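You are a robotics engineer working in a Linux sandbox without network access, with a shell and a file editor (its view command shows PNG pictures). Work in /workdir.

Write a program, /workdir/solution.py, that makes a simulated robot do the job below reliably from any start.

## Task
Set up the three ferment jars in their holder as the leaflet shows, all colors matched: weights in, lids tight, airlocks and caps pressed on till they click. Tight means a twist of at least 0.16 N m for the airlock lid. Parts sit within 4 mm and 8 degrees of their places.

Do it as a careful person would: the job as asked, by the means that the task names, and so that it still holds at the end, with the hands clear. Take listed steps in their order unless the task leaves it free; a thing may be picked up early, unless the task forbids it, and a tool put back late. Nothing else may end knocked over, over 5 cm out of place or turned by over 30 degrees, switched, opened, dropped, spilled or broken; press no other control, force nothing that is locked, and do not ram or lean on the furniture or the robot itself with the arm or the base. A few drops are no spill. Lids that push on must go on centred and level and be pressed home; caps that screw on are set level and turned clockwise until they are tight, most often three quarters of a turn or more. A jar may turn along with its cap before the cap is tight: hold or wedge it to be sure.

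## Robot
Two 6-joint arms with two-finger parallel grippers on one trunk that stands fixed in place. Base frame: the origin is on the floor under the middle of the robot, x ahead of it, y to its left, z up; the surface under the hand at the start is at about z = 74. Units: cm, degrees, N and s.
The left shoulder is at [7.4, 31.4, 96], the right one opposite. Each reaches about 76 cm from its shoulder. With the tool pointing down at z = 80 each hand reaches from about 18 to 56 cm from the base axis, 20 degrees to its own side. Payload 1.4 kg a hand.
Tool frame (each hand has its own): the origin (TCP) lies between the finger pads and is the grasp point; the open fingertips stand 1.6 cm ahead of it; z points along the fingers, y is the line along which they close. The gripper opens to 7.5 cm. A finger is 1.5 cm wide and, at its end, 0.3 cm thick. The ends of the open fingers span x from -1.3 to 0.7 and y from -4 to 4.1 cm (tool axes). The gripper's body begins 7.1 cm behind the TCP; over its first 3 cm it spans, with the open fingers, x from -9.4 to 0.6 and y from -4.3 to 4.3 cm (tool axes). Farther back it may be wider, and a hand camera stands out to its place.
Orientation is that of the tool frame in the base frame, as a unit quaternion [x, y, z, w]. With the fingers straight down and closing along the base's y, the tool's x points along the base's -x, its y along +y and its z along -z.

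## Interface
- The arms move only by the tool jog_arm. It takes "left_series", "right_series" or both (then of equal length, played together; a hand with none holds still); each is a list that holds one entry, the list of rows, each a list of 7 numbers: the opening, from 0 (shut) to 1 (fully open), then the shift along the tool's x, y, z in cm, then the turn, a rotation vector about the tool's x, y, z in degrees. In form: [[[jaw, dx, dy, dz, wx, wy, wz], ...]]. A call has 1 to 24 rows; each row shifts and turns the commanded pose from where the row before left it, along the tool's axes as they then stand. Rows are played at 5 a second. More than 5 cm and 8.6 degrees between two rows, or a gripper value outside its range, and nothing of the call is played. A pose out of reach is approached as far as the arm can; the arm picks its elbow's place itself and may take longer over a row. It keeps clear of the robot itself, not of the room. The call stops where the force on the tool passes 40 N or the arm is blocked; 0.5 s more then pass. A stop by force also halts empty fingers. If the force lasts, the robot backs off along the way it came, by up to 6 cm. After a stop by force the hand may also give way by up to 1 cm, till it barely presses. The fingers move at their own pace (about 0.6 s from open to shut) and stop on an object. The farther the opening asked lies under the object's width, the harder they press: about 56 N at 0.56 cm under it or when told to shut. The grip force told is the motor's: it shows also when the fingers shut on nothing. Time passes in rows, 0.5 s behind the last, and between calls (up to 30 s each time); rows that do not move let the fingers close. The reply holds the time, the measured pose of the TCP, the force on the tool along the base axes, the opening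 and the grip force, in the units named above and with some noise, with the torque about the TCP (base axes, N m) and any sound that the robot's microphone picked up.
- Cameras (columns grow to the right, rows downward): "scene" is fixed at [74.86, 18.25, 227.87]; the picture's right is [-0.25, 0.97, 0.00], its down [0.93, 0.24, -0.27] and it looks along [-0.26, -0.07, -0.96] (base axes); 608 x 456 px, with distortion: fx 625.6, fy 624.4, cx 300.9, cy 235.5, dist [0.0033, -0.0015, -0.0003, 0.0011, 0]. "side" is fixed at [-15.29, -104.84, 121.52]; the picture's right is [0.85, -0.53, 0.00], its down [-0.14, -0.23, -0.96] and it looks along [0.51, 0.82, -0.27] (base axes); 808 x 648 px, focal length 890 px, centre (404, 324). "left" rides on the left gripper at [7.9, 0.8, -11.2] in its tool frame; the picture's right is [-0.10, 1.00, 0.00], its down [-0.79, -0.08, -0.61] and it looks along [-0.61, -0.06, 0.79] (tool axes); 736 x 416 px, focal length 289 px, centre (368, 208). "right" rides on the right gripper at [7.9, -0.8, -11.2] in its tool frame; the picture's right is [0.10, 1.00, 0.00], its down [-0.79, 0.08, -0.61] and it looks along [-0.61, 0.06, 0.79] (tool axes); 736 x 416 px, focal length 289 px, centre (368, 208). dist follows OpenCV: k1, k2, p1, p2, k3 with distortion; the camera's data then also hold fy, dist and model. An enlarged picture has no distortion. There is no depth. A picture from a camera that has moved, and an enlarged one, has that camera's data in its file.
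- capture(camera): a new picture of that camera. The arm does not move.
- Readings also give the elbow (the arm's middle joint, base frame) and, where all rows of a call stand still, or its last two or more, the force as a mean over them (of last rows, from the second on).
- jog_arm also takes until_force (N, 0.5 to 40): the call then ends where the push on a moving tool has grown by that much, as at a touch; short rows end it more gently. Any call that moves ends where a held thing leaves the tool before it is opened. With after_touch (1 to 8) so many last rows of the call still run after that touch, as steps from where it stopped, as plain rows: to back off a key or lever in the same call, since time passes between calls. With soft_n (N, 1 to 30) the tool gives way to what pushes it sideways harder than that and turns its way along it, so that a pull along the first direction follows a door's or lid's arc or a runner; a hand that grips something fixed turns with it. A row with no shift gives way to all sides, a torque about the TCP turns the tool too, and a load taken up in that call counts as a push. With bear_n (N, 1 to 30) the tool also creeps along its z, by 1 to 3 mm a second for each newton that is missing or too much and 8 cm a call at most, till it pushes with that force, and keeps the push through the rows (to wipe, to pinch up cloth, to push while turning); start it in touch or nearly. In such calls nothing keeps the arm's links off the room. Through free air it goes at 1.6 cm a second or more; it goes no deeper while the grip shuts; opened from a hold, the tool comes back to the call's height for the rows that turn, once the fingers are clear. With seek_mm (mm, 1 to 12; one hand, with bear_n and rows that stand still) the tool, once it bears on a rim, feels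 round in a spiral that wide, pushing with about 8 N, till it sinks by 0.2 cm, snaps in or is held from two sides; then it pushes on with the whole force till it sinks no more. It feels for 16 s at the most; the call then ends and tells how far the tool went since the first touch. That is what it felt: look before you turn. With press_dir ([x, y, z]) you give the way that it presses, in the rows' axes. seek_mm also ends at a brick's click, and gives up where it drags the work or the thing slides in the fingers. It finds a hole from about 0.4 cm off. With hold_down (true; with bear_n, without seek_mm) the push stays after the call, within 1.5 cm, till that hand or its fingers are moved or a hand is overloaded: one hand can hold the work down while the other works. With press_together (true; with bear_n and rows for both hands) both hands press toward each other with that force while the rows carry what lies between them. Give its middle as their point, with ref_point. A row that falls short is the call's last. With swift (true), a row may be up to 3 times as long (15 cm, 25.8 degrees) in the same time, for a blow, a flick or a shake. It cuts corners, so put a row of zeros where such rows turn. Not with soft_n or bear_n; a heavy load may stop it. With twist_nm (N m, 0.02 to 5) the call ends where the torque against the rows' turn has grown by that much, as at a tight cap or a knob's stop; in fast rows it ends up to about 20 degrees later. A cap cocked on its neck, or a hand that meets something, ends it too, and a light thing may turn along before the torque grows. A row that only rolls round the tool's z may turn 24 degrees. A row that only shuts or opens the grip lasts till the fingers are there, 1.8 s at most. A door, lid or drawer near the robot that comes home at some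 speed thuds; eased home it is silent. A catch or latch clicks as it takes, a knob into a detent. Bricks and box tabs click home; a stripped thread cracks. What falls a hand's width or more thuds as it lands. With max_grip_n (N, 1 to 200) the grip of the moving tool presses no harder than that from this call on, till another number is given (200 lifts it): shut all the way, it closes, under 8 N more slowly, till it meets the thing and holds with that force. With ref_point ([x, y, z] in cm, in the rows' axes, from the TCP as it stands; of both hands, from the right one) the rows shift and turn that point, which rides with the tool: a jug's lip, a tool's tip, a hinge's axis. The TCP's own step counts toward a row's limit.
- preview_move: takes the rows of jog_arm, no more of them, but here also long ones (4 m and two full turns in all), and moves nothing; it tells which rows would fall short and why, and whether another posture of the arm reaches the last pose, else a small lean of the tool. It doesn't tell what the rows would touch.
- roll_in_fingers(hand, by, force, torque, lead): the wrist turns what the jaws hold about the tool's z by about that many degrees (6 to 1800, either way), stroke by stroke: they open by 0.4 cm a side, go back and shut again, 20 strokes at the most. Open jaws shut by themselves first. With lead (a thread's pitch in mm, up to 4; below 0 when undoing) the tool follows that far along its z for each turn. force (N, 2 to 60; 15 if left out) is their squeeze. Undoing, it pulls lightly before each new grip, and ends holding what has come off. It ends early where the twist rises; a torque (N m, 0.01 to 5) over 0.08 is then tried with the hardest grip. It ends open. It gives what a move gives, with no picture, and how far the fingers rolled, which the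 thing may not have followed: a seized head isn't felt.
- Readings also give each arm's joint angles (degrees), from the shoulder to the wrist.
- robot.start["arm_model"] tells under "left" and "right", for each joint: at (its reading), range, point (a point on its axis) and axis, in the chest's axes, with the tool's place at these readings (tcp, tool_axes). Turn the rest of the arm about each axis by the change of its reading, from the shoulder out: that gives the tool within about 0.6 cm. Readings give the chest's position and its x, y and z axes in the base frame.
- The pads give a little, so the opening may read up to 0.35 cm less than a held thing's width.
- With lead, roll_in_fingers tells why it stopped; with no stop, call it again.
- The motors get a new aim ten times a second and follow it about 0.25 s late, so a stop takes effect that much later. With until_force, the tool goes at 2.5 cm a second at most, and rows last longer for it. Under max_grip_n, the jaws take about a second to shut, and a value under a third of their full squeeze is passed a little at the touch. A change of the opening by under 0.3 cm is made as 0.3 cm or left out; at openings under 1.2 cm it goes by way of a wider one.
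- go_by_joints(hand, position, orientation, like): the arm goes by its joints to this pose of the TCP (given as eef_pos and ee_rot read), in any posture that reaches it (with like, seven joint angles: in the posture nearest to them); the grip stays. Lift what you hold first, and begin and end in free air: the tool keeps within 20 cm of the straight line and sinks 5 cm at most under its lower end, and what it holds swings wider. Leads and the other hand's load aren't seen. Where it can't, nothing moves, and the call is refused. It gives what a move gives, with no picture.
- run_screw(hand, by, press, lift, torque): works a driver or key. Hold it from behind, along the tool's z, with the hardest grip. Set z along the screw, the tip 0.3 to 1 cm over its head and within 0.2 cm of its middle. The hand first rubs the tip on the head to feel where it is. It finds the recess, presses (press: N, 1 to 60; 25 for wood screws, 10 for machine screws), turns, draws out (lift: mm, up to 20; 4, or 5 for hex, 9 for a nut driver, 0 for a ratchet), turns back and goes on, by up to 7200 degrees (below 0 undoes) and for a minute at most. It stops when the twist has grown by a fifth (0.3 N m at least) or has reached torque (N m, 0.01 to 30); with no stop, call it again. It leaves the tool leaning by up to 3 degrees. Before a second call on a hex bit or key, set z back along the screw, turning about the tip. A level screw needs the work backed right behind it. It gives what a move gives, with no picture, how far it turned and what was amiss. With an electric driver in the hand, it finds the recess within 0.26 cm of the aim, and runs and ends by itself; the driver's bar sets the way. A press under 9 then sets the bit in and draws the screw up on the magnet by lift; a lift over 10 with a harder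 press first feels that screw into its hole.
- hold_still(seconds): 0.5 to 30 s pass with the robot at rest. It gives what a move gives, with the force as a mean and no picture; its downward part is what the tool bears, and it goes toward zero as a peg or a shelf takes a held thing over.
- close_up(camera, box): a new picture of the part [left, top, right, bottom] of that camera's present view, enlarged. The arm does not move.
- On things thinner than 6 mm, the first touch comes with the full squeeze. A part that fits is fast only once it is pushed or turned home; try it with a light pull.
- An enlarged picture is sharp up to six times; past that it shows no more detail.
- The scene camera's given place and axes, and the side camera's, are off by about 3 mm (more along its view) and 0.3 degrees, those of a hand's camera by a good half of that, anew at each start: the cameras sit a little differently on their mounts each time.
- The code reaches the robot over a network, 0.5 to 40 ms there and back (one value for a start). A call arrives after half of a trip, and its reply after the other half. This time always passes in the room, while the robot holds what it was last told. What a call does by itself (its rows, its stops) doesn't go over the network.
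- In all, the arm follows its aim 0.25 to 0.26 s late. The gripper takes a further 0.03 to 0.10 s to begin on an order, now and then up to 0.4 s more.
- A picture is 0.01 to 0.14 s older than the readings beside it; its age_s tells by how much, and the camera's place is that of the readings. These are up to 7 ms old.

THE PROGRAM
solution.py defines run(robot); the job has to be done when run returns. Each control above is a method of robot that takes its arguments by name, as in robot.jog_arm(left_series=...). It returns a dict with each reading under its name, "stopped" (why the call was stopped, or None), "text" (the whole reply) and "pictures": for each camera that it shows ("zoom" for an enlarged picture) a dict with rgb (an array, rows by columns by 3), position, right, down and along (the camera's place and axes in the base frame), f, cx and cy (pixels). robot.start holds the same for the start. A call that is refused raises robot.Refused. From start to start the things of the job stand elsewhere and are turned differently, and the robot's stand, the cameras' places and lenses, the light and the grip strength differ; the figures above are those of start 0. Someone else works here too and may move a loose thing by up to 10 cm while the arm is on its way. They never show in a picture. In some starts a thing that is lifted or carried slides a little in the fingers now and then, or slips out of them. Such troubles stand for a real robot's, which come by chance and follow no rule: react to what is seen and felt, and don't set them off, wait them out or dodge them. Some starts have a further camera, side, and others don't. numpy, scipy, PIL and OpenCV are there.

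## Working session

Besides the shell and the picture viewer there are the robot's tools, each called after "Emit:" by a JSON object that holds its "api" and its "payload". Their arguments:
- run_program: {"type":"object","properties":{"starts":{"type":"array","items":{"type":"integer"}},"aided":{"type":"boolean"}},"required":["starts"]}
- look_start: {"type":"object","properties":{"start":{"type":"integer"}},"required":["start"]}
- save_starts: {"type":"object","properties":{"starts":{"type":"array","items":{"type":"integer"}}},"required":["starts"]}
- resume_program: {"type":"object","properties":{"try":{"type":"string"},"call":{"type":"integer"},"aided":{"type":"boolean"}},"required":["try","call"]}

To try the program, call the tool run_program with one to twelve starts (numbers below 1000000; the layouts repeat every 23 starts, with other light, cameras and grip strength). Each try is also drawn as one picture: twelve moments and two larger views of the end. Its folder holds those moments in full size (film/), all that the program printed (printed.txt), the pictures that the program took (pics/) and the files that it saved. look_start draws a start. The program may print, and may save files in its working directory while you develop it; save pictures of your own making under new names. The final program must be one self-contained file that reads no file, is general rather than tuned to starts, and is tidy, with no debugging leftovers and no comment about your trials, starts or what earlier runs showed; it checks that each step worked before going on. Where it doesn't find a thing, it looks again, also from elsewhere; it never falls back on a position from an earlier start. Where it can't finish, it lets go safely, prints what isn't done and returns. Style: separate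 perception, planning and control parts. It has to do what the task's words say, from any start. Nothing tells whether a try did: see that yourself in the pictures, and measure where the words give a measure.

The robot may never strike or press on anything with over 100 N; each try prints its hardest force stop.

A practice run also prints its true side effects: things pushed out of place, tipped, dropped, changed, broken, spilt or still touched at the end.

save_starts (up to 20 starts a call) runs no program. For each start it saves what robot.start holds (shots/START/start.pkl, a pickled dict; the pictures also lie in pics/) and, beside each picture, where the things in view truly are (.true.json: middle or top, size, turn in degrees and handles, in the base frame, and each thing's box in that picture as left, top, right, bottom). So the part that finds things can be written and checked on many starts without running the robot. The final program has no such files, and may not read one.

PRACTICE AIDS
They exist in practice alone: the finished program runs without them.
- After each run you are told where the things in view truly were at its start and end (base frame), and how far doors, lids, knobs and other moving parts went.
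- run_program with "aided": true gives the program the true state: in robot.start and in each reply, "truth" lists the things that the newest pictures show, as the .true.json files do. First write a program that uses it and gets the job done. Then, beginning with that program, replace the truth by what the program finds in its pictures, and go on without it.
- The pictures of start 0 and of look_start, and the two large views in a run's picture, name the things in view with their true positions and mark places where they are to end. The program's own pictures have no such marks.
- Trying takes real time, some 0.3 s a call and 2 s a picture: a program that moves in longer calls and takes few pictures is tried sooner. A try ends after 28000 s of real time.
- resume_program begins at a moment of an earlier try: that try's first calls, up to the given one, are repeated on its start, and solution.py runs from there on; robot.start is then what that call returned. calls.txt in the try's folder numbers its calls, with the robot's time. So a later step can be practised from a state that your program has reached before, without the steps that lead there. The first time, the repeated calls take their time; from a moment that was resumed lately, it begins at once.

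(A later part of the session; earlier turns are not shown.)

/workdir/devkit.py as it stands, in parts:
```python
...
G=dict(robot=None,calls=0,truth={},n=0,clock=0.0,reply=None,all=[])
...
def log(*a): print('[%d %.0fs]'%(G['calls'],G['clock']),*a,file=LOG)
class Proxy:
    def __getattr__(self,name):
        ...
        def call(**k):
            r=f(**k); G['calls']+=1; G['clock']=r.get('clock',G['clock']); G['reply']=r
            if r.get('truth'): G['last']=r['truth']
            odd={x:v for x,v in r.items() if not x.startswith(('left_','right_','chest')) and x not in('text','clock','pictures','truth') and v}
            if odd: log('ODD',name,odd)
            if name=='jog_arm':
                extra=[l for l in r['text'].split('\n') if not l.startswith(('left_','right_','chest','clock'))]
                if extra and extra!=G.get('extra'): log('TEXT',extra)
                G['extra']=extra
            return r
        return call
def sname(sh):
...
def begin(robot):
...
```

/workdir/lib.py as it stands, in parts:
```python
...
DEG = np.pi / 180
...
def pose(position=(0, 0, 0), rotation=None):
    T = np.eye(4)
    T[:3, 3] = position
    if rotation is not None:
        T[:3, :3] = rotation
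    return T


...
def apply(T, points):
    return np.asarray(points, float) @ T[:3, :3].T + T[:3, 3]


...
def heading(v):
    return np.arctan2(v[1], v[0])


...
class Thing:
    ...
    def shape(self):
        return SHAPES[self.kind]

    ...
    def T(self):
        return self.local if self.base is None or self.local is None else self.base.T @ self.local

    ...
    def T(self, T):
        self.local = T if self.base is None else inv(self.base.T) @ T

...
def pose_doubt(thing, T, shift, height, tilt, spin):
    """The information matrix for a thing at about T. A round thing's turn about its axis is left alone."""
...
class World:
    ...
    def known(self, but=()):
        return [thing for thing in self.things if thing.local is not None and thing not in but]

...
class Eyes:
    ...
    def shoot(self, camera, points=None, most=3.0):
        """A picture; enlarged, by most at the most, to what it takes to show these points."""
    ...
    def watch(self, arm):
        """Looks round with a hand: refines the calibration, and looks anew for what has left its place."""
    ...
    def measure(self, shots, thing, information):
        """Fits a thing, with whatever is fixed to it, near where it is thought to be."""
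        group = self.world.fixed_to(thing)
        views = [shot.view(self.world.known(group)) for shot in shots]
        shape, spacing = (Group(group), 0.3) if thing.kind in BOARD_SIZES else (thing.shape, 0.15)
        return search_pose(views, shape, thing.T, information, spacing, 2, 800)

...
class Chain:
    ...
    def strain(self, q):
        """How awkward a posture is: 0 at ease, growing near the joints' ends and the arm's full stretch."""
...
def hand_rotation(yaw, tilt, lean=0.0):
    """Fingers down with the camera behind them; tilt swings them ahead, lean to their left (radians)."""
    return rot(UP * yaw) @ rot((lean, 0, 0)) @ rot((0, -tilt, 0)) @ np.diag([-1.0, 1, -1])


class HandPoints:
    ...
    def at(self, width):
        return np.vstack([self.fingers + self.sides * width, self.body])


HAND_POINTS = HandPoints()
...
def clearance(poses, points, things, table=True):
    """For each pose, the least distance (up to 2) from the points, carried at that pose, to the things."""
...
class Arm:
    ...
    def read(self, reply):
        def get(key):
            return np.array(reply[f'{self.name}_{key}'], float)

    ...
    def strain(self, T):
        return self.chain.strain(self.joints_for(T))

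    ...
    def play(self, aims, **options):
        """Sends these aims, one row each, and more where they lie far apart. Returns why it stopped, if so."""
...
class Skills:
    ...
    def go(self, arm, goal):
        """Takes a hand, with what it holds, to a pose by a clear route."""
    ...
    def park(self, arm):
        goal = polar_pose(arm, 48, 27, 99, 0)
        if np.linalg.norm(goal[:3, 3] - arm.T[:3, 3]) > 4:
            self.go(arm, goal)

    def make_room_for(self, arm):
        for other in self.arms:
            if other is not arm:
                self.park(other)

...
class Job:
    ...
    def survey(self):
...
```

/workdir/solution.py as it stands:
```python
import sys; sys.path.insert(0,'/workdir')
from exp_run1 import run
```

```bash
cd /workdir && cut -c1-210 runs/010_start23/dev.txt | grep -v calibrate | sed -n '1,45p;75,200p'
```

```text
[1 3s] ODD jog_arm {"left joints allow a turn about the tool's z of": [120.0, -120.0]}
[1 3s] TEXT ["left joints allow a turn about the tool's z of: [120.0, -120.0]"]
[2 5s] ODD jog_arm {"right joints allow a turn about the tool's z of": [120.0, -120.0]}
[2 5s] TEXT ["right joints allow a turn about the tool's z of: [120.0, -120.0]"]
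[6 7s] ODD jog_arm {"left joints allow a turn about the tool's z of": [120.0, -120.0]}
[6 7s] TEXT ["left joints allow a turn about the tool's z of: [120.0, -120.0]"]
[8 9s] ODD jog_arm {"left joints allow a turn about the tool's z of": [120.0, -120.0]}
[10 11s] ODD jog_arm {"left joints allow a turn about the tool's z of": [120.0, -120.0]}
[12 14s] ODD jog_arm {"left joints allow a turn about the tool's z of": [120.0, -120.0]}
[13 17s] ODD jog_arm {"right joints allow a turn about the tool's z of": [120.0, -120.0]}
[13 17s] TEXT ["right joints allow a turn about the tool's z of: [120.0, -120.0]"]
[15 19s] ODD jog_arm {"right joints allow a turn about the tool's z of": [120.0, -120.0]}
[17 20s] ODD jog_arm {"right joints allow a turn about the tool's z of": [120.0, -120.0]}
[19 24s] ODD jog_arm {"right joints allow a turn about the tool's z of": [120.0, -120.0]}
[19 24s] missing []
[19 24s] CHECKPOINT jar
[19 24s] MOVE orange jar left h 9.8 tilt 28 cost 0.1 None
[20 47s] ODD jog_arm {"left joints allow a turn about the tool's z of": [90.0, -150.0]}
[20 47s] TEXT ["left joints allow a turn about the tool's z of: [90.0, -150.0]"]
[22 47s]    look 1 inspect jar score 0.33 len 76 surp 2.0 [ 0.39  0.23 -0.02] [-1.2  3.  -2. ]
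[23 49s] ODD jog_arm {"left joints allow a turn about the tool's z of": [90.0, -150.0]}
[23 49s]    settle True [ 0.02  0.02 -0.07] [-0.1 -0.1  0. ]
[24 50s] ODD jog_arm {"left joints allow a turn about the tool's z of": [90.0, -150.0]}
[25 51s] ODD jog_arm {"left joints allow a turn about the tool's z of": [90.0, -150.0]}
[25 51s]    settle True [0.   0.01 0.07] [ 0.1 -0.2  0. ]
[26 53s] ODD jog_arm {"left joints allow a turn about the tool's z of": [90.0, -150.0]}
[26 53s]    set_opening 0.0 -> 5.04 grip 34.0
[27 54s] ODD jog_arm {"left joints allow a turn about the tool's z of": [90.0, -150.0]}
[28 55s] ODD jog_arm {"left joints allow a turn about the tool's z of": [90.0, -150.0]}
[28 55s] lifted F [ 0.7  0.5 -4.3] lead [ 0.07  0.06 -0.13 -0.16 -0.03  0.01]
[29 60s] ODD jog_arm {"left joints allow a turn about the tool's z of": [160.0, -80.0]}
[29 60s] TEXT ["left joints allow a turn about the tool's z of: [160.0, -80.0]"]
[30 60s]    look 2 watch holder score 0.68 len 39 surp 1.3 [ 0.18  0.12 -0.06] [ 0.1 -0.   0.1]
[30 60s]    look 3 measure_held jar score 0.45 len 72 surp 0.6 [-0.04  0.03  0.17] [-0.1 -0.4  0.2]
[30 60s]    look 4 line_up holder score 0.66 len 39 surp 0.2 [ 0.03  0.03 -0.05] [-0.  -0.1 -0. ]
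[31 62s] ODD jog_arm {"left joints allow a turn about the tool's z of": [160.0, -80.0]}
[32 62s]    look 5 watch holder score 0.68 len 39 surp 1.1 [ 0.09  0.11 -0.04] [ 0.  -0.1  0.2]
[32 62s]    look 6 measure_held jar score 0.44 len 72 surp 0.3 [-0.03 -0.    0.03] [0.1 0.1 0.7]
[32 62s]    look 7 line_up holder score 0.68 len 40 surp 0.2 [ 0.04  0.04 -0.04] [-0.1 -0.1  0. ]
[33 63s] ODD jog_arm {"left joints allow a turn about the tool's z of": [160.0, -80.0]}
[34 64s] ODD jog_arm {"left joints allow a turn about the tool's z of": [160.0, -80.0]}
[34 64s]    settle True [ 0.01 -0.13 -0.09] [0.5 0.1 0.3]
[35 66s] ODD jog_arm {"left joints allow a turn about the tool's z of": [160.0, -80.0]}
[36 66s] ODD jog_arm {"left joints allow a turn about the tool's z of": [160.0, -80.0]}
[36 66s]    lower h=-0.27 lateral [ 0.13 -0.12] F [ 0.5 -0.5  3.7]
[55 87s]    look 13 measure_held jar score 0.41 len 76 surp 3.1 [-0.42 -0.3   0.36] [-1.6  1.6  0.5]
[55 87s]    look 14 line_up holder score 0.55 len 94 surp 0.4 [-0.03 -0.04 -0.03] [-0.   0.2 -0.1]
[56 89s] ODD jog_arm {"left joints allow a turn about the tool's z of": [170.0, -70.0]}
[57 89s]    look 15 watch holder score 0.55 len 105 surp 2.2 [-0.08 -0.1  -0.02] [ 0.2  0.1 -0.3]
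[57 89s]    look 16 watch jar tray score 0.77 len 60 surp 0.6 [ 0.05 -0.09 -0.03] [ 0.  -0.  -0.1]
[57 89s]    look 17 measure_held jar score 0.43 len 76 surp 0.3 [ 0.04  0.   -0.05] [-0.3 -0.2  0. ]
[57 89s]    look 18 line_up holder score 0.58 len 101 surp 0.3 [-0.03 -0.03 -0.04] [ 0.   0.2 -0.1]
[58 90s] ODD jog_arm {"left joints allow a turn about the tool's z of": [170.0, -70.0]}
[59 91s] ODD jog_arm {"left joints allow a turn about the tool's z of": [170.0, -70.0]}
[60 92s] ODD jog_arm {"left joints allow a turn about the tool's z of": [170.0, -70.0]}
[61 92s] ODD jog_arm {"left joints allow a turn about the tool's z of": [170.0, -70.0]}
[62 93s] ODD jog_arm {"left joints allow a turn about the tool's z of": [170.0, -70.0]}
[62 93s]    settle False [0.09 0.13 0.28] [-0.5 -0.7  0.2]
[63 95s] ODD jog_arm {"left joints allow a turn about the tool's z of": [170.0, -70.0]}
[64 96s] ODD jog_arm {"left joints allow a turn about the tool's z of": [170.0, -70.0]}
[64 96s]    lower h=0.20 lateral [-0.01 -0.05] F [-2.1  0.7  3.1]
[65 96s] ODD jog_arm {"left joints allow a turn about the tool's z of": [170.0, -70.0]}
[66 98s] ODD jog_arm {"left joints allow a turn about the tool's z of": [170.0, -70.0]}
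[66 98s]    set_opening 6.1 -> 6.13 grip 0.0
[67 99s] ODD jog_arm {"left joints allow a turn about the tool's z of": [180.0, -60.0]}
[67 99s] TEXT ["left joints allow a turn about the tool's z of: [180.0, -60.0]"]
[68 99s]    look 19 watch holder score 0.58 len 137 surp 0.5 [-0.03 -0.   -0.  ] [0.1 0.1 0. ]
[68 99s]    look 20 watch jar tray score 0.76 len 63 surp 0.2 [ 0.01 -0.   -0.05] [-0.1 -0.  -0. ]
[69 99s]    look 21 inspect jar score 0.39 len 77 surp 0.6 [ 0.14  0.2  -0.04] [ 0.6 -1.7 -0.6]
[69 99s] AFTER [ 0.3   0.26 -0.04] 1.671586378147676
[69 99s] CHECKPOINT jar
[69 99s] MOVE green jar left h 9.8 tilt 28 cost 0.1 None
[70 103s] ODD jog_arm {"left joints allow a turn about the tool's z of": [120.0, -120.0]}
[70 103s] TEXT ["left joints allow a turn about the tool's z of: [120.0, -120.0]"]
[72 103s]    look 22 inspect jar score 0.30 len 73 surp 2.2 [ 0.23  0.34 -0.26] [-0.4  0.1  1.3]
[73 105s] ODD jog_arm {"left joints allow a turn about the tool's z of": [120.0, -110.0]}
[73 105s] TEXT ["left joints allow a turn about the tool's z of: [120.0, -110.0]"]
[73 105s]    settle True [0.02 0.05 0.02] [-0.3 -0.   0.2]
[74 106s] ODD jog_arm {"left joints allow a turn about the tool's z of": [120.0, -110.0]}
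[75 107s] ODD jog_arm {"left joints allow a turn about the tool's z of": [120.0, -110.0]}
[76 108s] ODD jog_arm {"left joints allow a turn about the tool's z of": [120.0, -110.0]}
[76 108s]    settle False [ 0.09 -0.08  0.02] [-0.1  0.  -0.1]
[77 110s] ODD jog_arm {"left joints allow a turn about the tool's z of": [120.0, -110.0]}
[77 110s]    set_opening 0.0 -> 5.04 grip 33.5
[78 111s] ODD jog_arm {"left joints allow a turn about the tool's z of": [120.0, -110.0]}
[79 112s] ODD jog_arm {"left joints allow a turn about the tool's z of": [120.0, -110.0]}
[79 112s] lifted F [ 0.   0.  -5.5] lead [-0.02 -0.43 -0.23 -0.17  0.16  0.18]
[80 117s] ODD jog_arm {"left joints allow a turn about the tool's z of": [190.0, -50.0]}
[80 117s] TEXT ["left joints allow a turn about the tool's z of: [190.0, -50.0]"]
[81 117s]    look 23 watch holder score 0.46 len 154 surp 1.6 [-0.11  0.06 -0.05] [0.2 0.2 0.2]
[81 117s]    look 24 watch jar tray score 0.76 len 60 surp 1.4 [-0.16 -0.03 -0.15] [-0.1  0.   0.1]
[81 117s]    look 25 measure_held jar score 0.48 len 71 surp 1.1 [-0.1   0.02  0.12] [-0.7  2.1  1.1]
[81 117s]    look 26 line_up holder score 0.47 len 153 surp 0.4 [-0.04  0.04 -0.07] [-0.   0.2  0.1]
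[82 119s] ODD jog_arm {"left joints allow a turn about the tool's z of": [190.0, -50.0]}
[83 119s]    look 27 watch holder score 0.49 len 151 surp 2.6 [-0.01  0.   -0.13] [-0.2  0.2 -0.1]
[83 119s]    look 28 watch jar tray score 0.76 len 61 surp 0.4 [-0.02 -0.04 -0.04] [-0.  -0.1  0. ]
[83 119s]    look 29 measure_held jar score 0.48 len 71 surp 0.1 [ 0.02  0.01 -0.02] [-0.1 -0.  -0.2]
[83 119s]    look 30 line_up holder score 0.49 len 149 surp 0.8 [-0.02 -0.02 -0.11] [-0.2  0.1 -0. ]
[84 121s] ODD jog_arm {"left joints allow a turn about the tool's z of": [190.0, -50.0]}
[85 122s] ODD jog_arm {"left joints allow a turn about the tool's z of": [190.0, -50.0]}
[85 122s]    settle True [-0.05  0.03  0.01] [-0.3 -0.   0.2]
[86 123s] ODD jog_arm {"left joints allow a turn about the tool's z of": [190.0, -50.0]}
[87 124s] ODD jog_arm {"left joints allow a turn about the tool's z of": [190.0, -50.0]}
[87 124s]    lower h=-0.09 lateral [-0.04  0.03] F [ 1.  -0.5  2.4]
[88 125s] ODD jog_arm {"left joints allow a turn about the tool's z of": [190.0, -50.0]}
[89 126s] ODD jog_arm {"left joints allow a turn about the tool's z of": [190.0, -50.0]}
[89 126s]    set_opening 6.1 -> 6.15 grip 0.0
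[90 128s] ODD jog_arm {"left joints allow a turn about the tool's z of": [200.0, -50.0]}
[90 128s] TEXT ["left joints allow a turn about the tool's z of: [200.0, -50.0]"]
[91 128s]    look 31 watch holder score 0.44 len 198 surp 5.6 [ 0.11  0.1  -0.02] [-0.1  0.3  0. ]
[91 128s]    look 32 watch jar tray score 0.76 len 66 surp 0.5 [-0.05 -0.01 -0.09] [-0.1 -0.   0. ]
[92 128s]    look 33 inspect jar score 0.35 len 73 surp 0.3 [ 0.11  0.   -0.1 ] [ 0.   0.3 -1.2]
[92 128s] AFTER [ 0.09  0.   -0.1 ] 0.48892085128514856
[92 128s] CHECKPOINT weight
[92 128s] MOVE weight left h 2.45 tilt 25 cost 0.2 None
[93 134s] ODD jog_arm {"left joints allow a turn about the tool's z of": [120.0, -120.0]}
[93 134s] TEXT ["left joints allow a turn about the tool's z of: [120.0, -120.0]"]
[95 134s]    look 34 inspect weight score 0.35 len 37 surp 0.9 [-0.07  0.36  0.07] [-0.3 -0.   0. ]
[96 136s] ODD jog_arm {"left joints allow a turn about the tool's z of": [120.0, -120.0]}
[97 137s] ODD jog_arm {"left joints allow a turn about the tool's z of": [120.0, -120.0]}
[98 138s] ODD jog_arm {"left joints allow a turn about the tool's z of": [120.0, -120.0]}
[98 138s]    settle False [-0.02  0.2  -0.03] [0.3 0.1 0.2]
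[99 139s] ODD jog_arm {"left joints allow a turn about the tool's z of": [120.0, -120.0]}
[100 140s] ODD jog_arm {"left joints allow a turn about the tool's z of": [120.0, -120.0]}
[101 140s] ODD jog_arm {"left joints allow a turn about the tool's z of": [120.0, -120.0]}
[101 140s]    settle False [0.19 0.15 0.19] [ 0.3 -0.2  0.1]
[102 143s] ODD jog_arm {"left joints allow a turn about the tool's z of": [120.0, -120.0]}
[102 143s]    set_opening 0.0 -> 1.28 grip 21.9
[103 144s] ODD jog_arm {"left joints allow a turn about the tool's z of": [120.0, -120.0]}
[104 145s] ODD jog_arm {"left joints allow a turn about the tool's z of": [120.0, -120.0]}
[104 145s] lifted F [ 4.3  3.9 -2.1] lead [ 0.09 -0.42 -0.03  0.13 -0.08 -0.02]
[105 150s] ODD jog_arm {"left joints allow a turn about the tool's z of": [70.0, -160.0]}
[105 150s] TEXT ["left joints allow a turn about the tool's z of: [70.0, -160.0]"]
[106 150s]    look 35 watch holder score 0.40 len 209 surp 4.5 [-0.    0.01  0.15] [-0.2  0.1 -0.6]
[106 150s]    look 36 watch parts tray score 0.68 len 58 surp 0.4 [ 0.09 -0.04  0.06] [-0.1 -0.1 -0.3]
[107 150s]    look 37 measure_held weight score 0.31 len 29 surp 0.2 [-0.    0.08 -0.08] [ 0.2 -0.3 -0. ]
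[107 150s]    look 38 line_up jar score 0.31 len 32 surp 1.3 [ 0.1  -0.05  0.1 ] [0.2 0.  0.2]
[108 151s] ODD jog_arm {"left joints allow a turn about the tool's z of": [70.0, -160.0]}
[109 151s]    look 39 measure_held weight score 0.30 len 29 surp 0.0 [-0.01  0.01  0.  ] [0.2 0.  0. ]
[109 151s]    look 40 measure_held weight score 0.28 len 29 surp 0.0 [-0.03  0.04  0.03] [0.5 0.1 0. ]
[109 151s]    look 41 line_up jar score 0.32 len 31 surp 0.9 [ 0.06 -0.02  0.1 ] [ 0.  -0.1  0.1]
[110 153s] ODD jog_arm {"left joints allow a turn about the tool's z of": [70.0, -160.0]}
[111 154s] ODD jog_arm {"left joints allow a turn about the tool's z of": [70.0, -160.0]}
[112 154s] ODD jog_arm {"left joints allow a turn about the tool's z of": [70.0, -160.0]}
[113 155s] ODD jog_arm {"left joints allow a turn about the tool's z of": [70.0, -160.0]}
[114 156s] ODD jog_arm {"left joints allow a turn about the tool's z of": [70.0, -160.0]}
[114 156s]    settle False [ 0.05  0.08 -0.09] [0.7 0.2 0.5]
[115 159s] ODD jog_arm {"left joints allow a turn about the tool's z of": [70.0, -160.0]}
[116 159s] ODD jog_arm {"left joints allow a turn about the tool's z of": [70.0, -160.0]}
[116 159s]    lower h=0.37 lateral [-0.02  0.16] F [-0.3  0.7  1.8]
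[117 160s] ODD jog_arm {"left joints allow a turn about the tool's z of": [70.0, -160.0]}
[118 161s] ODD jog_arm {"left joints allow a turn about the tool's z of": [70.0, -160.0]}
[118 161s]    set_opening 2.4 -> 2.37 grip 0.1
[119 163s] ODD jog_arm {"left joints allow a turn about the tool's z of": [70.0, -170.0]}
[119 163s] TEXT ["left joints allow a turn about the tool's z of: [70.0, -170.0]"]
[120 163s]    look 42 watch holder score 0.41 len 248 surp 5.8 [0.06 0.18 0.17] [-0.   0.1 -0. ]
[120 163s]    look 43 watch parts tray score 0.65 len 55 surp 1.8 [0.24 0.1  0.05] [-0.1 -0.1  0.2]
[121 163s]    look 44 inspect weight score 0.29 len 37 surp 5.3 [0.   0.07 0.56] [-1.6 -0.6 -0. ]
[121 163s] AFTER [0.02 0.03 0.57] 1.6738953076914656
[121 163s] CHECKPOINT weight
[121 163s] MOVE weight left h 2.45 tilt 25 cost 0.2 None
[122 168s] ODD jog_arm {"left joints allow a turn about the tool's z of": [110.0, -130.0]}
[122 168s] TEXT ["left joints allow a turn about the tool's z of: [110.0, -130.0]"]
[123 168s]    look 45 watch holder score 0.44 len 168 surp 7.1 [-0.22  0.05 -0.16] [0.2 0.  0.6]
[123 168s]    look 46 watch jar tray score 0.85 len 47 surp 4.1 [-0.02  0.43 -0.05] [ 0.1 -0.   0.2]
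[124 168s]    look 47 inspect weight score 0.40 len 37 surp 1.1 [-0.1   0.26 -0.14] [-1.1 -1.8 -0. ]
[125 170s] ODD jog_arm {"left joints allow a turn about the tool's z of": [110.0, -130.0]}
[125 170s]    settle True [ 0.09 -0.03 -0.08] [ 0.2 -0.1 -0.1]
[126 171s] ODD jog_arm {"left joints allow a turn about the tool's z of": [110.0, -130.0]}
[126 171s]    settle True [-0.01  0.06  0.02] [-0.1  0.2  0.2]
[127 174s] ODD jog_arm {"left joints allow a turn about the tool's z of": [110.0, -130.0]}
```

```bash
cd /workdir && python3 - <<'E'
p='devkit.py'; s=open(p).read()
a=s.index("            if name=='jog_arm':"); b=s.index("            return r\n")
s=s[:a]+s[b:]
open(p,'w').write(s)
E
cat > L <<'E'
#!/bin/sh
# L run from to [grep -v pattern]
grep -v "joints allow" /workdir/runs/$1/dev.txt | awk -v a=${2:-0} -v b=${3:-99999} '{n=substr($1,2)+0; if(n>=a&&n<=b)print}' | grep -Ev "${4:-XXXX}" | sed -E 's/ +/ /g; s/\[ /[/g; s/ \]/]/g' | cut -c1-190
E
chmod +x L; ./L 010_start23 180 999 'watch|settle True'; echo; ./L 010_start33 60 999 'watch|settle'
```

```text
[180 234s] lifted F [-0.1 1.2 -0.7] lead [0.08 -0.23 -0.25 0.43 0.31 0.02]
[183 238s] look 72 measure_held lid score 0.56 len 22 surp 5.7 [0.67 0.16 0.12] [0.2 2.1 -0.]
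[183 238s] look 73 line_up jar score 0.09 len 21 surp 6.5 [0.17 0.12 0.25] [0.1 0.2 0.4]
[185 240s] look 74 measure_held lid score 0.39 len 27 surp 0.4 [0.01 0. -0.03] [0.1 -0.9 0.]
[185 240s] look 75 line_up jar score 0.20 len 12 surp 1.6 [-0.01 -0.09 -0.13] [0. -0.1 -0.1]
[190 244s] settle False [-0.16 0.1 -0.09] [0.4 0.2 0.3]
[192 246s] lower h=0.79 lateral [0.71 0.32] F [-0.3 -0.8 3.8]
[193 247s] stroke 70.0 110.0
[194 249s] turn 25 h 0.73 lag [0.06 0.06 0.04 -0.29 -0.18 -0.24] tq [-0.09 -0.1 0.09] F [-6.6 0.3 7.1] w 5.69
[195 250s] turn 50 h 0.71 lag [0.11 0.07 0.08 -0.56 -0.05 -0.11] tq [0. -0.13 0.1] F [-3.9 0.6 5.9] w 5.69
[196 252s] turn 75 h 0.65 lag [0.34 -0.33 0.37 -0.72 0.32 0.03] tq [-0.05 -0.1 0.07] F [-2. 1.4 4.4] w 5.69
[197 254s] turn 100 h 0.54 lag [0.56 -0.69 0.94 -1.16 -0.54 0.18] tq [-0.02 -0.05 0.06] F [-4.7 -0.3 4.] w 5.69
[198 255s] turn 110 h 0.55 lag [0.59 -0.6 0.81 -0.7 -0.57 -0.16] tq [-0.06 0.02 0.06] F [-3.5 1.8 4.6] w 5.69
[200 257s] set_opening 7.3 -> 7.29 grip 0.2
[204 266s] set_opening 0.0 -> 5.69 grip 10.8
[205 267s] stroke 0.0 185.0
[206 268s] turn 135 h 0.52 lag [-0.1 -0.17 0.04 -0.25 -0.33 -0.5] tq [0.04 -0.05 0.07] F [-0.3 0. 2.5] w 5.69
[207 270s] turn 160 h 0.46 lag [-0.05 -0.18 0.09 -0.53 -0.49 -0.42] tq [-0.04 -0.11 0.07] F [-0.3 -2.2 4.1] w 5.69
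[208 271s] turn 185 h 0.43 lag [0.09 0.17 -0.65 0.39 -0.4 0.18] tq [0.1 0.01 0.06] F [3.1 -1.8 2.6] w 5.69
[209 273s] turn 210 h 0.30 lag [0.29 -0.07 -0.23 -0.31 -0.35 0.19] tq [0.11 -0.06 0.1] F [-2.1 -0.9 5.5] w 5.69
[210 274s] turn 235 h 0.27 lag [0.32 -0.19 -0.29 0.13 -0.34 0.11] tq [0.04 -0.14 0.07] F [-5. 0.7 3.7] w 5.69
[211 276s] turn 260 h 0.25 lag [0.27 -0.34 -0.16 0.44 -0.31 0.09] tq [-0.05 -0.07 0.07] F [-3.6 -0.4 3.9] w 5.69
[212 277s] turn 285 h 0.26 lag [0.14 -0.53 0.33 0.1 -0.3 0.01] tq [-0.08 0.04 0.09] F [-4.4 0.9 4.2] w 5.69
[213 278s] turn 295 h 0.29 lag [0.15 -0.4 0.22 0.5 -0.18 -0.53] tq [-0.07 0.08 0.09] F [-4.8 0.2 2.3] w 5.69
[215 280s] set_opening 7.3 -> 7.29 grip 0.0
[218 289s] set_opening 0.0 -> 5.65 grip 15.4
[219 290s] stroke 0.0 185.0
[220 292s] turn 320 h 0.25 lag [0.11 0.19 -0.38 0.43 0.15 0.14] tq [0.05 0.07 0.06] F [3.6 -3.3 3.] w 5.65
[221 293s] turn 345 h 0.22 lag [0.24 0.23 -0.43 0.22 0.35 0.3] tq [0.09 -0.05 0.09] F [1.7 -2. 4.1] w 5.65
[222 295s] turn 370 h 0.17 lag [0.11 0.13 -0.38 0.02 -0.22 -0.08] tq [0.03 0.04 0.1] F [2.4 -1.9 3.2] w 5.65
[223 296s] turn 395 h 0.09 lag [0.17 -0.11 0.11 -0.66 -0.09 -0.01] tq [0.06 -0.12 0.12] F [-4.6 1.1 7.1] w 5.65
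[224 298s] turn 420 h 0.07 lag [0.31 -0.28 0.18 -0.46 -0.07 0.17] tq [0.1 -0.12 0.11] F [-3.8 0.3 5.3] w 5.65
[225 299s] turn 445 h 0.03 lag [0.17 -0.42 0.2 -0.08 -0.23 0.19] tq [-0.04 -0.09 0.1] F [-3.6 -0.7 4.3] w 5.65
[226 301s] turn 470 h 0.03 lag [0.21 -0.73 0.69 -0.41 -0.04 0.22] tq [-0.06 0. 0.04] F [-2.7 0.1 3.7] w 5.65
[227 302s] turn 480 h 0.06 lag [0.29 -0.37 0.05 0.29 0.3 -0.06] tq [-0.01 0.08 0.02] F [-4.8 0.4 3.5] w 5.65
[229 304s] set_opening 7.3 -> 7.35 grip 0.0
[232 313s] set_opening 0.0 -> 5.65 grip 15.5
[233 314s] stroke 0.0 185.0
[234 315s] turn 505 h 0.01 lag [-0.04 0.13 -0.54 0.55 -0.42 -0.06] tq [0.1 0.03 0.07] F [2.8 -2.5 2.9] w 5.65
[235 317s] turn 530 h -0.07 lag [-0.05 -0.08 -0.25 -0.09 -0.6 -0.62] tq [0.05 -0.03 0.24] F [-1.1 -1.9 3.2] w 5.65
[236 318s] turn 555 h -0.21 lag [-0.08 -0.08 -0.27 -0.34 -0.7 -0.46] tq [0.09 -0.1 0.17] F [-0.1 -2.1 3.6] w 5.59
[237 321s] TROUBLE the left arm was stopped (stopped in row 5 (left hand): the held thing left the tool; the commanded pose is now the measured one)

[66 102s] lower h=0.85 lateral [0.66 -0.69] F [0.5 -0.8 0.2]
[68 104s] set_opening 6.1 -> 6.12 grip 0.1
[71 105s] look 23 inspect jar score 0.20 len 42 surp 2.9 [-0.16 0.03 0.07] [-4.7 -0.1 9.1]
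[71 105s] AFTER [-0.11 -0.41 0.09] 5.037999905140787
[71 105s] CHECKPOINT jar
[71 105s] MOVE orange jar left h 9.8 tilt 42 cost 0.2 None
[74 110s] look 24 inspect jar score 0.31 len 57 surp 3.4 [0.63 0.18 0.17] [0.4 2.1 0.6]
[80 118s] set_opening 0.0 -> 5.02 grip 33.4
[82 120s] lifted F [4.8 -0.7 -5.7] lead [-0.17 -0.47 0.05 -0.52 0.06 -0.1]
[84 124s] look 26 measure_held jar score 0.38 len 62 surp 2.4 [-0.02 -0.12 0.39] [-1.7 0.7 1.2]
[84 124s] look 27 line_up holder score 0.39 len 114 surp 7.3 [0.01 -0.28 0.04] [-0.1 0.8 -0.5]
[86 126s] look 29 measure_held jar score 0.39 len 63 surp 2.1 [0.07 0.05 0.06] [0.2 0.3 2.]
[86 126s] look 30 line_up holder score 0.43 len 125 surp 0.5 [0. -0.09 -0.05] [0.1 0.2 -0.]
[92 133s] lower h=1.22 lateral [-0.09 -0.67] F [-1.6 1.1 2.3]
[94 134s] look 32 measure_held jar score 0.39 len 61 surp 9.1 [-0.02 0.4 0.12] [4.6 0.5 1.4]
[94 134s] look 33 line_up holder score 0.52 len 118 surp 0.4 [0.03 0.01 0.01] [-0. 0.2 0.2]
[101 141s] lower h=1.24 lateral [-0.26 -0.84] F [-2.8 -0.1 3.5]
[103 142s] look 35 measure_held jar score 0.38 len 60 surp 5.4 [0.06 0.28 -0.02] [4.2 -0.3 -0.1]
[103 142s] look 36 line_up holder score 0.52 len 107 surp 0.5 [-0.01 0.07 -0.02] [-0. 0.1 0.2]
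[110 150s] lower h=1.65 lateral [0.28 -0.55] F [-2. 0.9 4.5]
[112 150s] look 38 measure_held jar score 0.35 len 58 surp 1.7 [-0.08 -0.03 -0.03] [1.1 -0.3 -0.3]
[112 150s] look 39 line_up holder score 0.48 len 92 surp 1.1 [-0.08 -0.13 -0.05] [-0.1 0.2 -0.]
[119 158s] lower h=1.73 lateral [0.23 -0.29] F [-0.1 0.9 4.]
[121 158s] look 41 measure_held jar score 0.37 len 58 surp 2.7 [0.03 0.26 0.06] [1.7 0.3 0.2]
[121 158s] look 42 line_up holder score 0.45 len 91 surp 0.3 [-0.04 -0.03 0.] [-0.2 0.1 -0.1]
[128 165s] lower h=1.43 lateral [-0.17 -0.63] F [1.6 1.3 5.8]
[130 166s] look 44 measure_held jar score 0.37 len 57 surp 13.5 [-0.01 0.52 0.24] [3.5 0.2 -0.6]
[130 166s] look 45 line_up holder score 0.51 len 85 surp 3.4 [0.06 -0.24 -0.18] [-0.1 -0.4 -0.1]
[137 174s] lower h=1.71 lateral [-0.29 -0.95] F [-1.1 2.5 7.]
[139 175s] look 47 measure_held jar score 0.30 len 55 surp 5.7 [-0.04 0.12 0.24] [0.8 -1.3 -0.4]
[139 175s] look 48 line_up holder score 0.58 len 66 surp 1.7 [0.1 -0.11 -0.12] [-0.3 -0. -0.1]
[146 182s] lower h=1.53 lateral [-0.24 -0.91] F [-1.9 1.2 3.6]
[146 182s] TROUBLE the orange jar does not go in
```

```bash
cd /workdir && ./L 010_start33 19 70 'watch|settle True'; python3 showlook.py 010_start33 26+27 26r 35+36 47r 24 23
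```

```text
[19 25s] missing []
[19 25s] CHECKPOINT jar
[19 25s] MOVE purple jar left h 9.8 tilt 28 cost 0.1 None
[22 49s] look 1 inspect jar score 0.25 len 80 surp 6.0 [0.56 -0.54 -0.02] [-3.1 -4.8 4.6]
[26 55s] set_opening 0.0 -> 5.04 grip 32.8
[28 57s] lifted F [-0.1 0.6 -5.9] lead [-0. -0.31 -0.09 -0.47 0.12 -0.02]
[30 60s] look 4 measure_held jar score 0.37 len 69 surp 5.8 [0.01 0.07 -0.13] [-0.8 5.7 2.2]
[30 60s] look 5 line_up holder score 0.73 len 130 surp 0.2 [0.02 -0. 0.03] [0.1 -0.1 0.1]
[32 62s] look 8 measure_held jar score 0.44 len 68 surp 3.3 [-0.01 0.03 -0.12] [0.3 1.8 0.6]
[32 62s] look 9 line_up holder score 0.72 len 129 surp 0.2 [0.03 -0.03 0.08] [-0. -0.1 -0.]
[38 68s] lower h=-0.22 lateral [0.14 -0.05] F [1. -1.5 3.8]
[40 71s] set_opening 6.1 -> 6.14 grip 0.1
[43 73s] look 12 inspect jar score 0.35 len 64 surp 1.4 [0.32 -0.1 -0.17] [-0.1 -2. -1.6]
[43 73s] AFTER [0.51 -0.11 -0.16] 2.062480025287364
[43 73s] CHECKPOINT jar
[43 73s] MOVE green jar left h 9.8 tilt 28 cost 0.1 None
[46 77s] look 13 inspect jar score 0.26 len 80 surp 7.6 [0.7 0.13 -0.09] [1. -8.2 2.5]
[49 80s] settle False [-0.13 -0.14 -0.11] [-0.4 0.6 -0.3]
[52 83s] settle False [0.13 0.12 0.03] [-0.1 -0.4 0.1]
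[53 86s] set_opening 0.0 -> 5.04 grip 32.6
[55 87s] lifted F [0.5 -0.8 -5.6] lead [-0.06 -0.34 0.01 -0.49 0.16 -0.14]
[57 92s] look 16 measure_held jar score 0.32 len 75 surp 4.6 [-0.03 0.51 0.05] [5.7 0.7 0.3]
[57 92s] look 17 line_up holder score 0.61 len 33 surp 1.0 [0.05 -0.04 0.02] [-0.3 -0.2 -0.]
[59 94s] look 20 measure_held jar score 0.39 len 73 surp 10.3 [-0.07 0.08 -0.15] [3.4 2.5 -1.1]
[59 94s] look 21 line_up holder score 0.46 len 37 surp 2.0 [-0.05 0.03 0.11] [-0.3 0.1 0.4]
[64 99s] settle False [0.06 -0.07 -0.06] [0.7 0.6 0.7]
[66 102s] lower h=0.85 lateral [0.66 -0.69] F [0.5 -0.8 0.2]
[68 104s] set_opening 6.1 -> 6.12 grip 0.1
```

View /workdir/tmp/a.png

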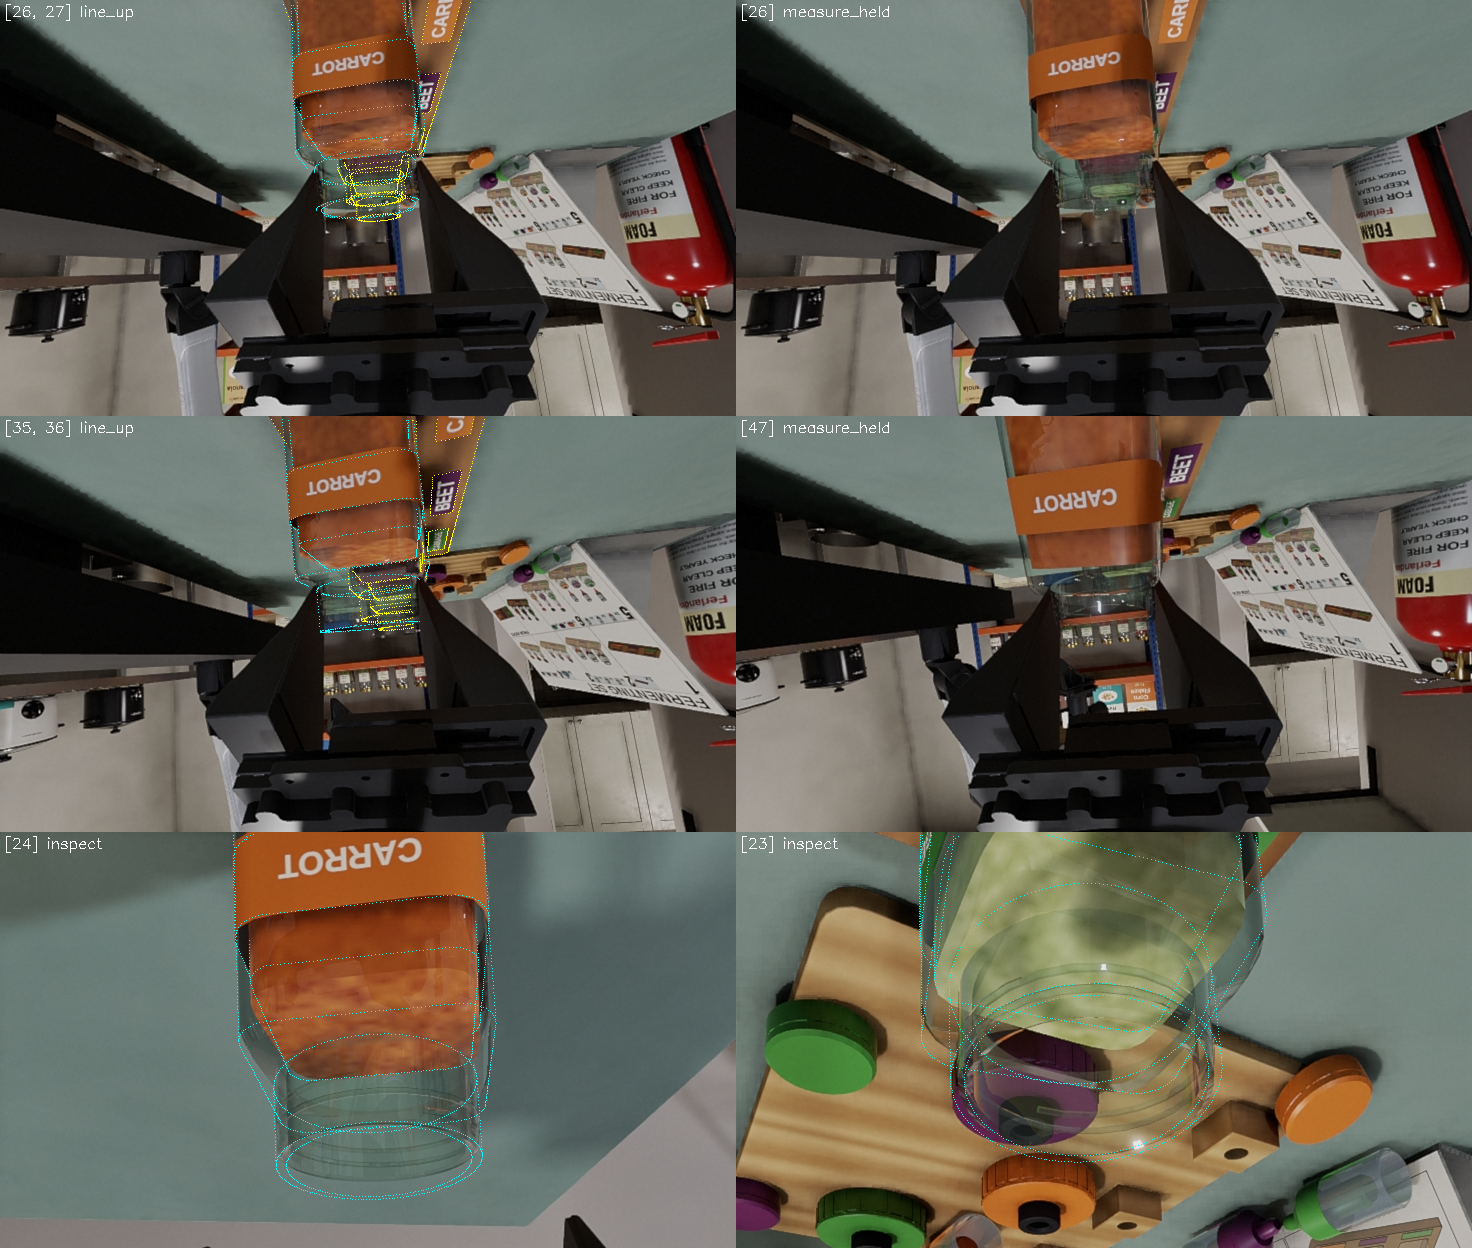

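```bash
cd /workdir && python3 showlook.py 010_start23 1r 22r 37+38 37r 44r 72+73 74r 34
```

```text
(no output)
```

View /workdir/tmp/a.png

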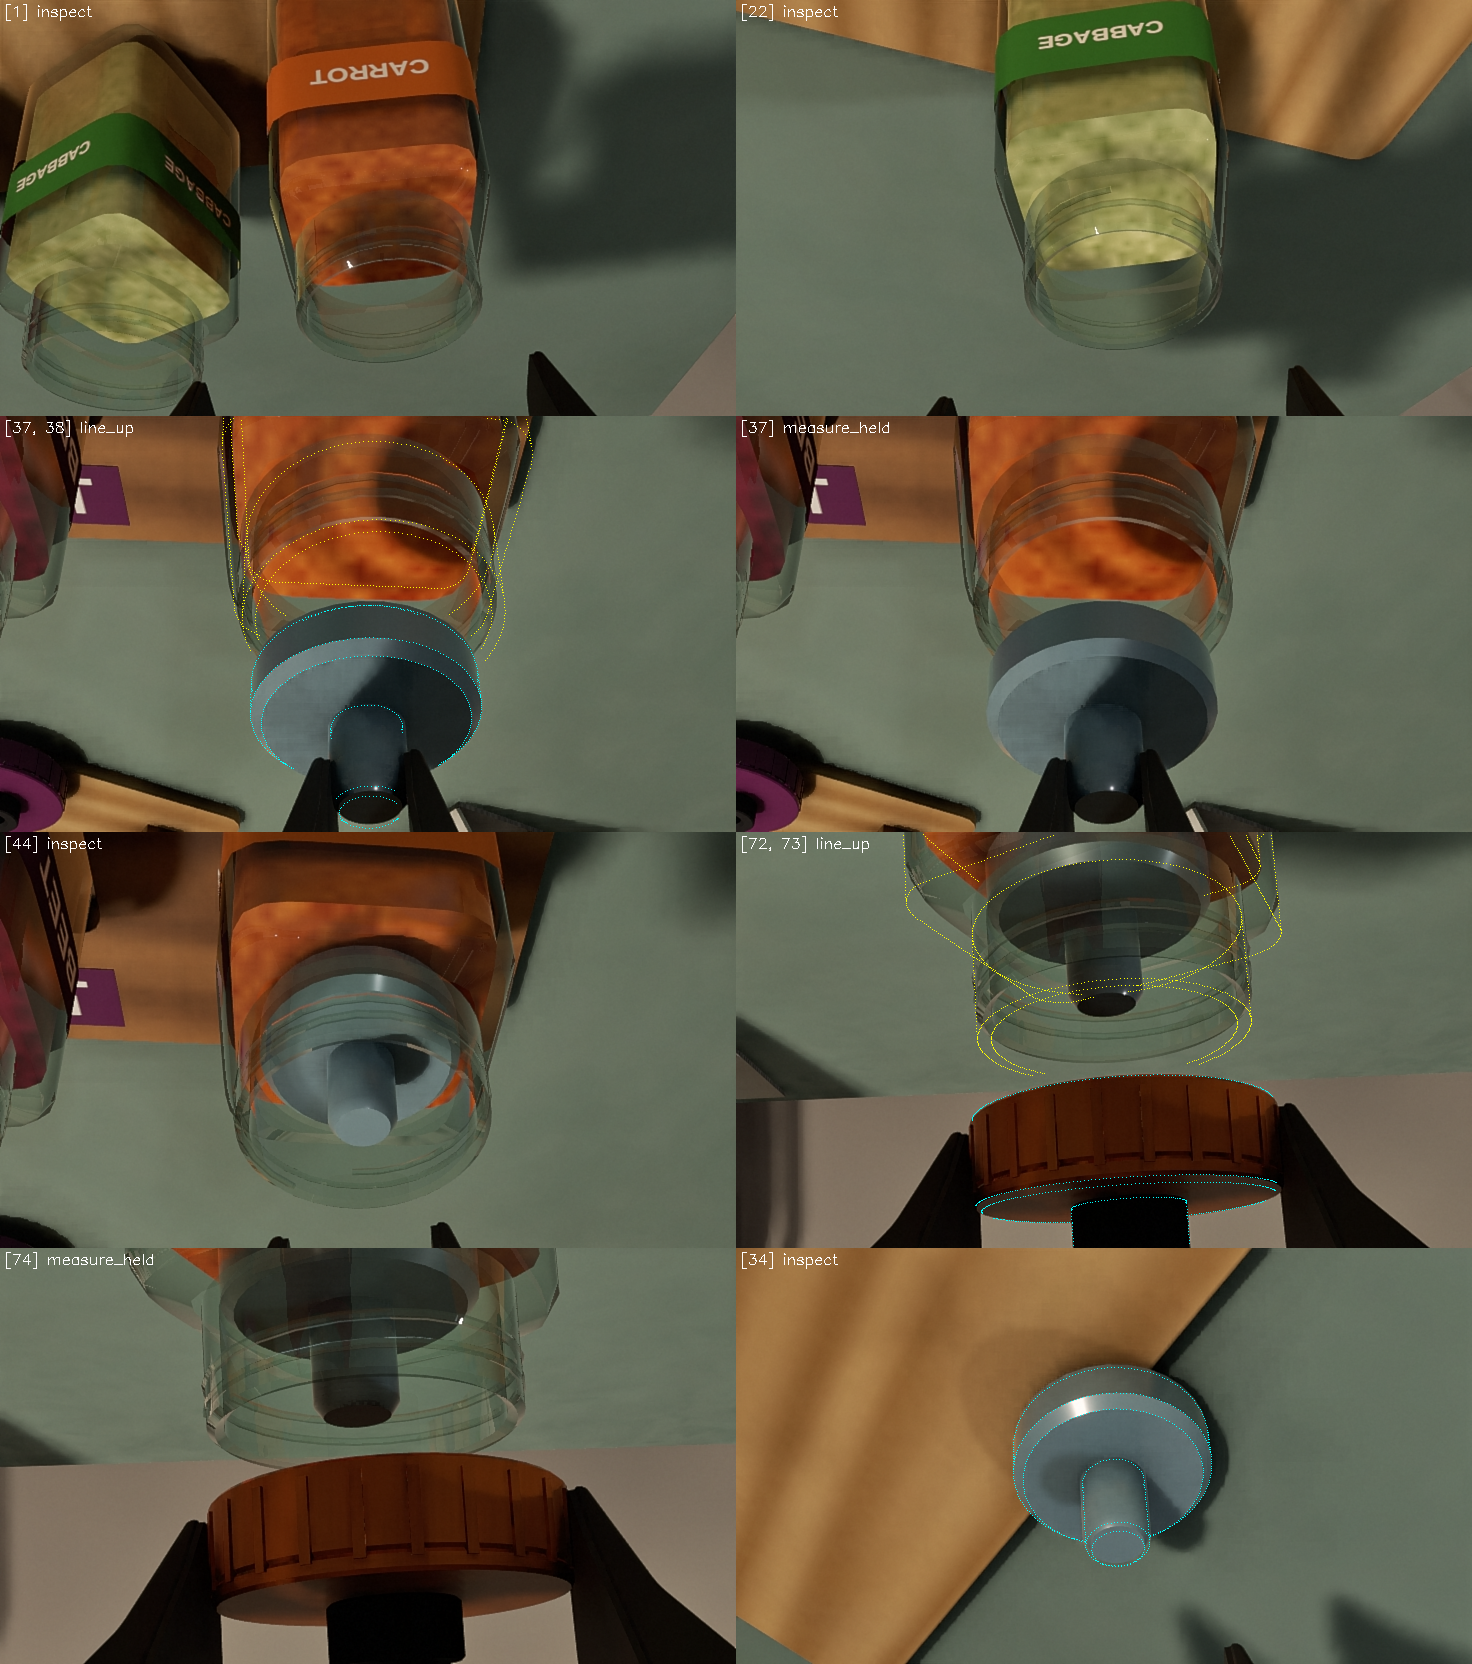

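```bash
cd /workdir && cat > exp_dims.py <<'E'
from devkit import *
def run(robot):
    job,resumed=begin(robot); w=job.world; sk=job.skills; job.survey(); G['on']=True
    L,R=job.arms
    todo=[(L,p) for p in w.parts['jar'][:2]+w.parts['weight'][:1]]+[(R,p) for p in w.parts['lid'][:2]+w.parts['cap'][1:]+w.parts['airlock'][1:]]
    for arm,p in todo:
        sk.make_room_for(arm); mid=apply(p.T,p.shape.middle); b=heading(mid-arm.chain.points[0]); d={'jar':21}.get(p.kind,17)
        for tilt,az,off in ((0,0,22),(20,-50,22),(30,45,22),(55,0,22),(50,-30,25)):
            Rm=hand_rotation(b+az*DEG,tilt*DEG); cam=mid-d*(Rm@[-np.sin(off*DEG),0,np.cos(off*DEG)]); T=pose(cam-Rm@arm.mount[:3,3],Rm)
            arm.opening=7.4
            if not np.isfinite(arm.strain(T)) or clearance(T[None],HAND_POINTS.at(7.4),w.known())[0]<0.8: continue
            try: sk.go(arm,T)
            except Trouble: continue
            arm.play([arm.aim]); job.eyes.watch(arm)
            if p.local is None: break
            shot=job.eyes.shoot(arm,apply(p.T,1.1*p.shape.corners-(0,0,.2)),5)
            log(p,tilt,az); job.eyes.measure([shot],p,pose_doubt(p,p.T,.3,.2,1.5,6))
    for arm in job.arms: sk.park(arm)
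E
sed -i 's/exp_run1/exp_dims/' solution.py
```

```text
(no output)
```

Emit:
{"api": "run_program", "payload": {"starts": [23], "aided": true}}

```text
start 23: the program ran to its end; ended at 211 s after 169 calls; force stops 0; side effects: none; picture: runs/011_start23/film.png
truly, at the start (base frame, cm): jar holder middle [42.8, 14.9, 74.9], turned 30.0 degrees; cabbage ferment jar middle [56.2, 45.2, 80.2], turned -157.0 degrees; pickling weight middle [46.1, 58.3, 76.0], turned -155.0 degrees; beet ferment jar middle [54.5, 35.5, 80.2], turned -90.0 degrees; pickling weight middle [41.3, 48.4, 76.2], turned 179.0 degrees; carrot ferment jar middle [54.5, 53.5, 80.2], turned -90.0 degrees; pickling weight middle [47.0, 35.2, 76.2], turned 109.0 degrees; airlock lid middle [49.0, -25.5, 76.1], turned 90.0 degrees; airlock middle [67.2, -11.1, 75.6], turned 177.0 degrees; airlock cap middle [39.0, -13.8, 75.5], turned 175.0 degrees; airlock lid middle [48.2, -5.2, 76.1], turned 9.0 degrees; airlock middle [41.3, -21.5, 76.4], turned 164.0 degrees; airlock cap middle [42.5, -27.5, 75.5], turned -3.0 degrees; airlock lid middle [49.0, -16.5, 76.1], turned 90.0 degrees; airlock middle [57.0, -25.5, 78.7], turned 90.0 degrees; airlock cap middle [39.3, -5.4, 75.5], turned 1.0 degrees
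truly, at the end (base frame, cm): jar holder middle [42.8, 14.9, 74.9], turned 30.0 degrees; cabbage ferment jar middle [56.2, 45.2, 80.2], turned -157.0 degrees; pickling weight middle [46.1, 58.3, 76.0], turned -155.0 degrees; beet ferment jar middle [54.5, 35.5, 80.2], turned -90.0 degrees; pickling weight middle [41.3, 48.4, 76.2], turned 179.0 degrees; carrot ferment jar middle [54.5, 53.5, 80.2], turned -90.0 degrees; pickling weight middle [47.0, 35.2, 76.2], turned 109.0 degrees; airlock lid middle [49.0, -25.5, 76.1], turned 90.0 degrees; airlock middle [67.2, -11.1, 75.6], turned 177.0 degrees; airlock cap middle [39.0, -13.8, 75.5], turned 175.0 degrees; airlock lid middle [48.2, -5.2, 76.1], turned 9.0 degrees; airlock middle [41.3, -21.5, 76.4], turned 164.0 degrees; airlock cap middle [42.5, -27.5, 75.5], turned -3.0 degrees; airlock lid middle [49.0, -16.5, 76.1], turned 90.0 degrees; airlock middle [57.0, -25.5, 78.7], turned 90.0 degrees; airlock cap middle [39.3, -5.4, 75.5], turned 1.0 degrees
```

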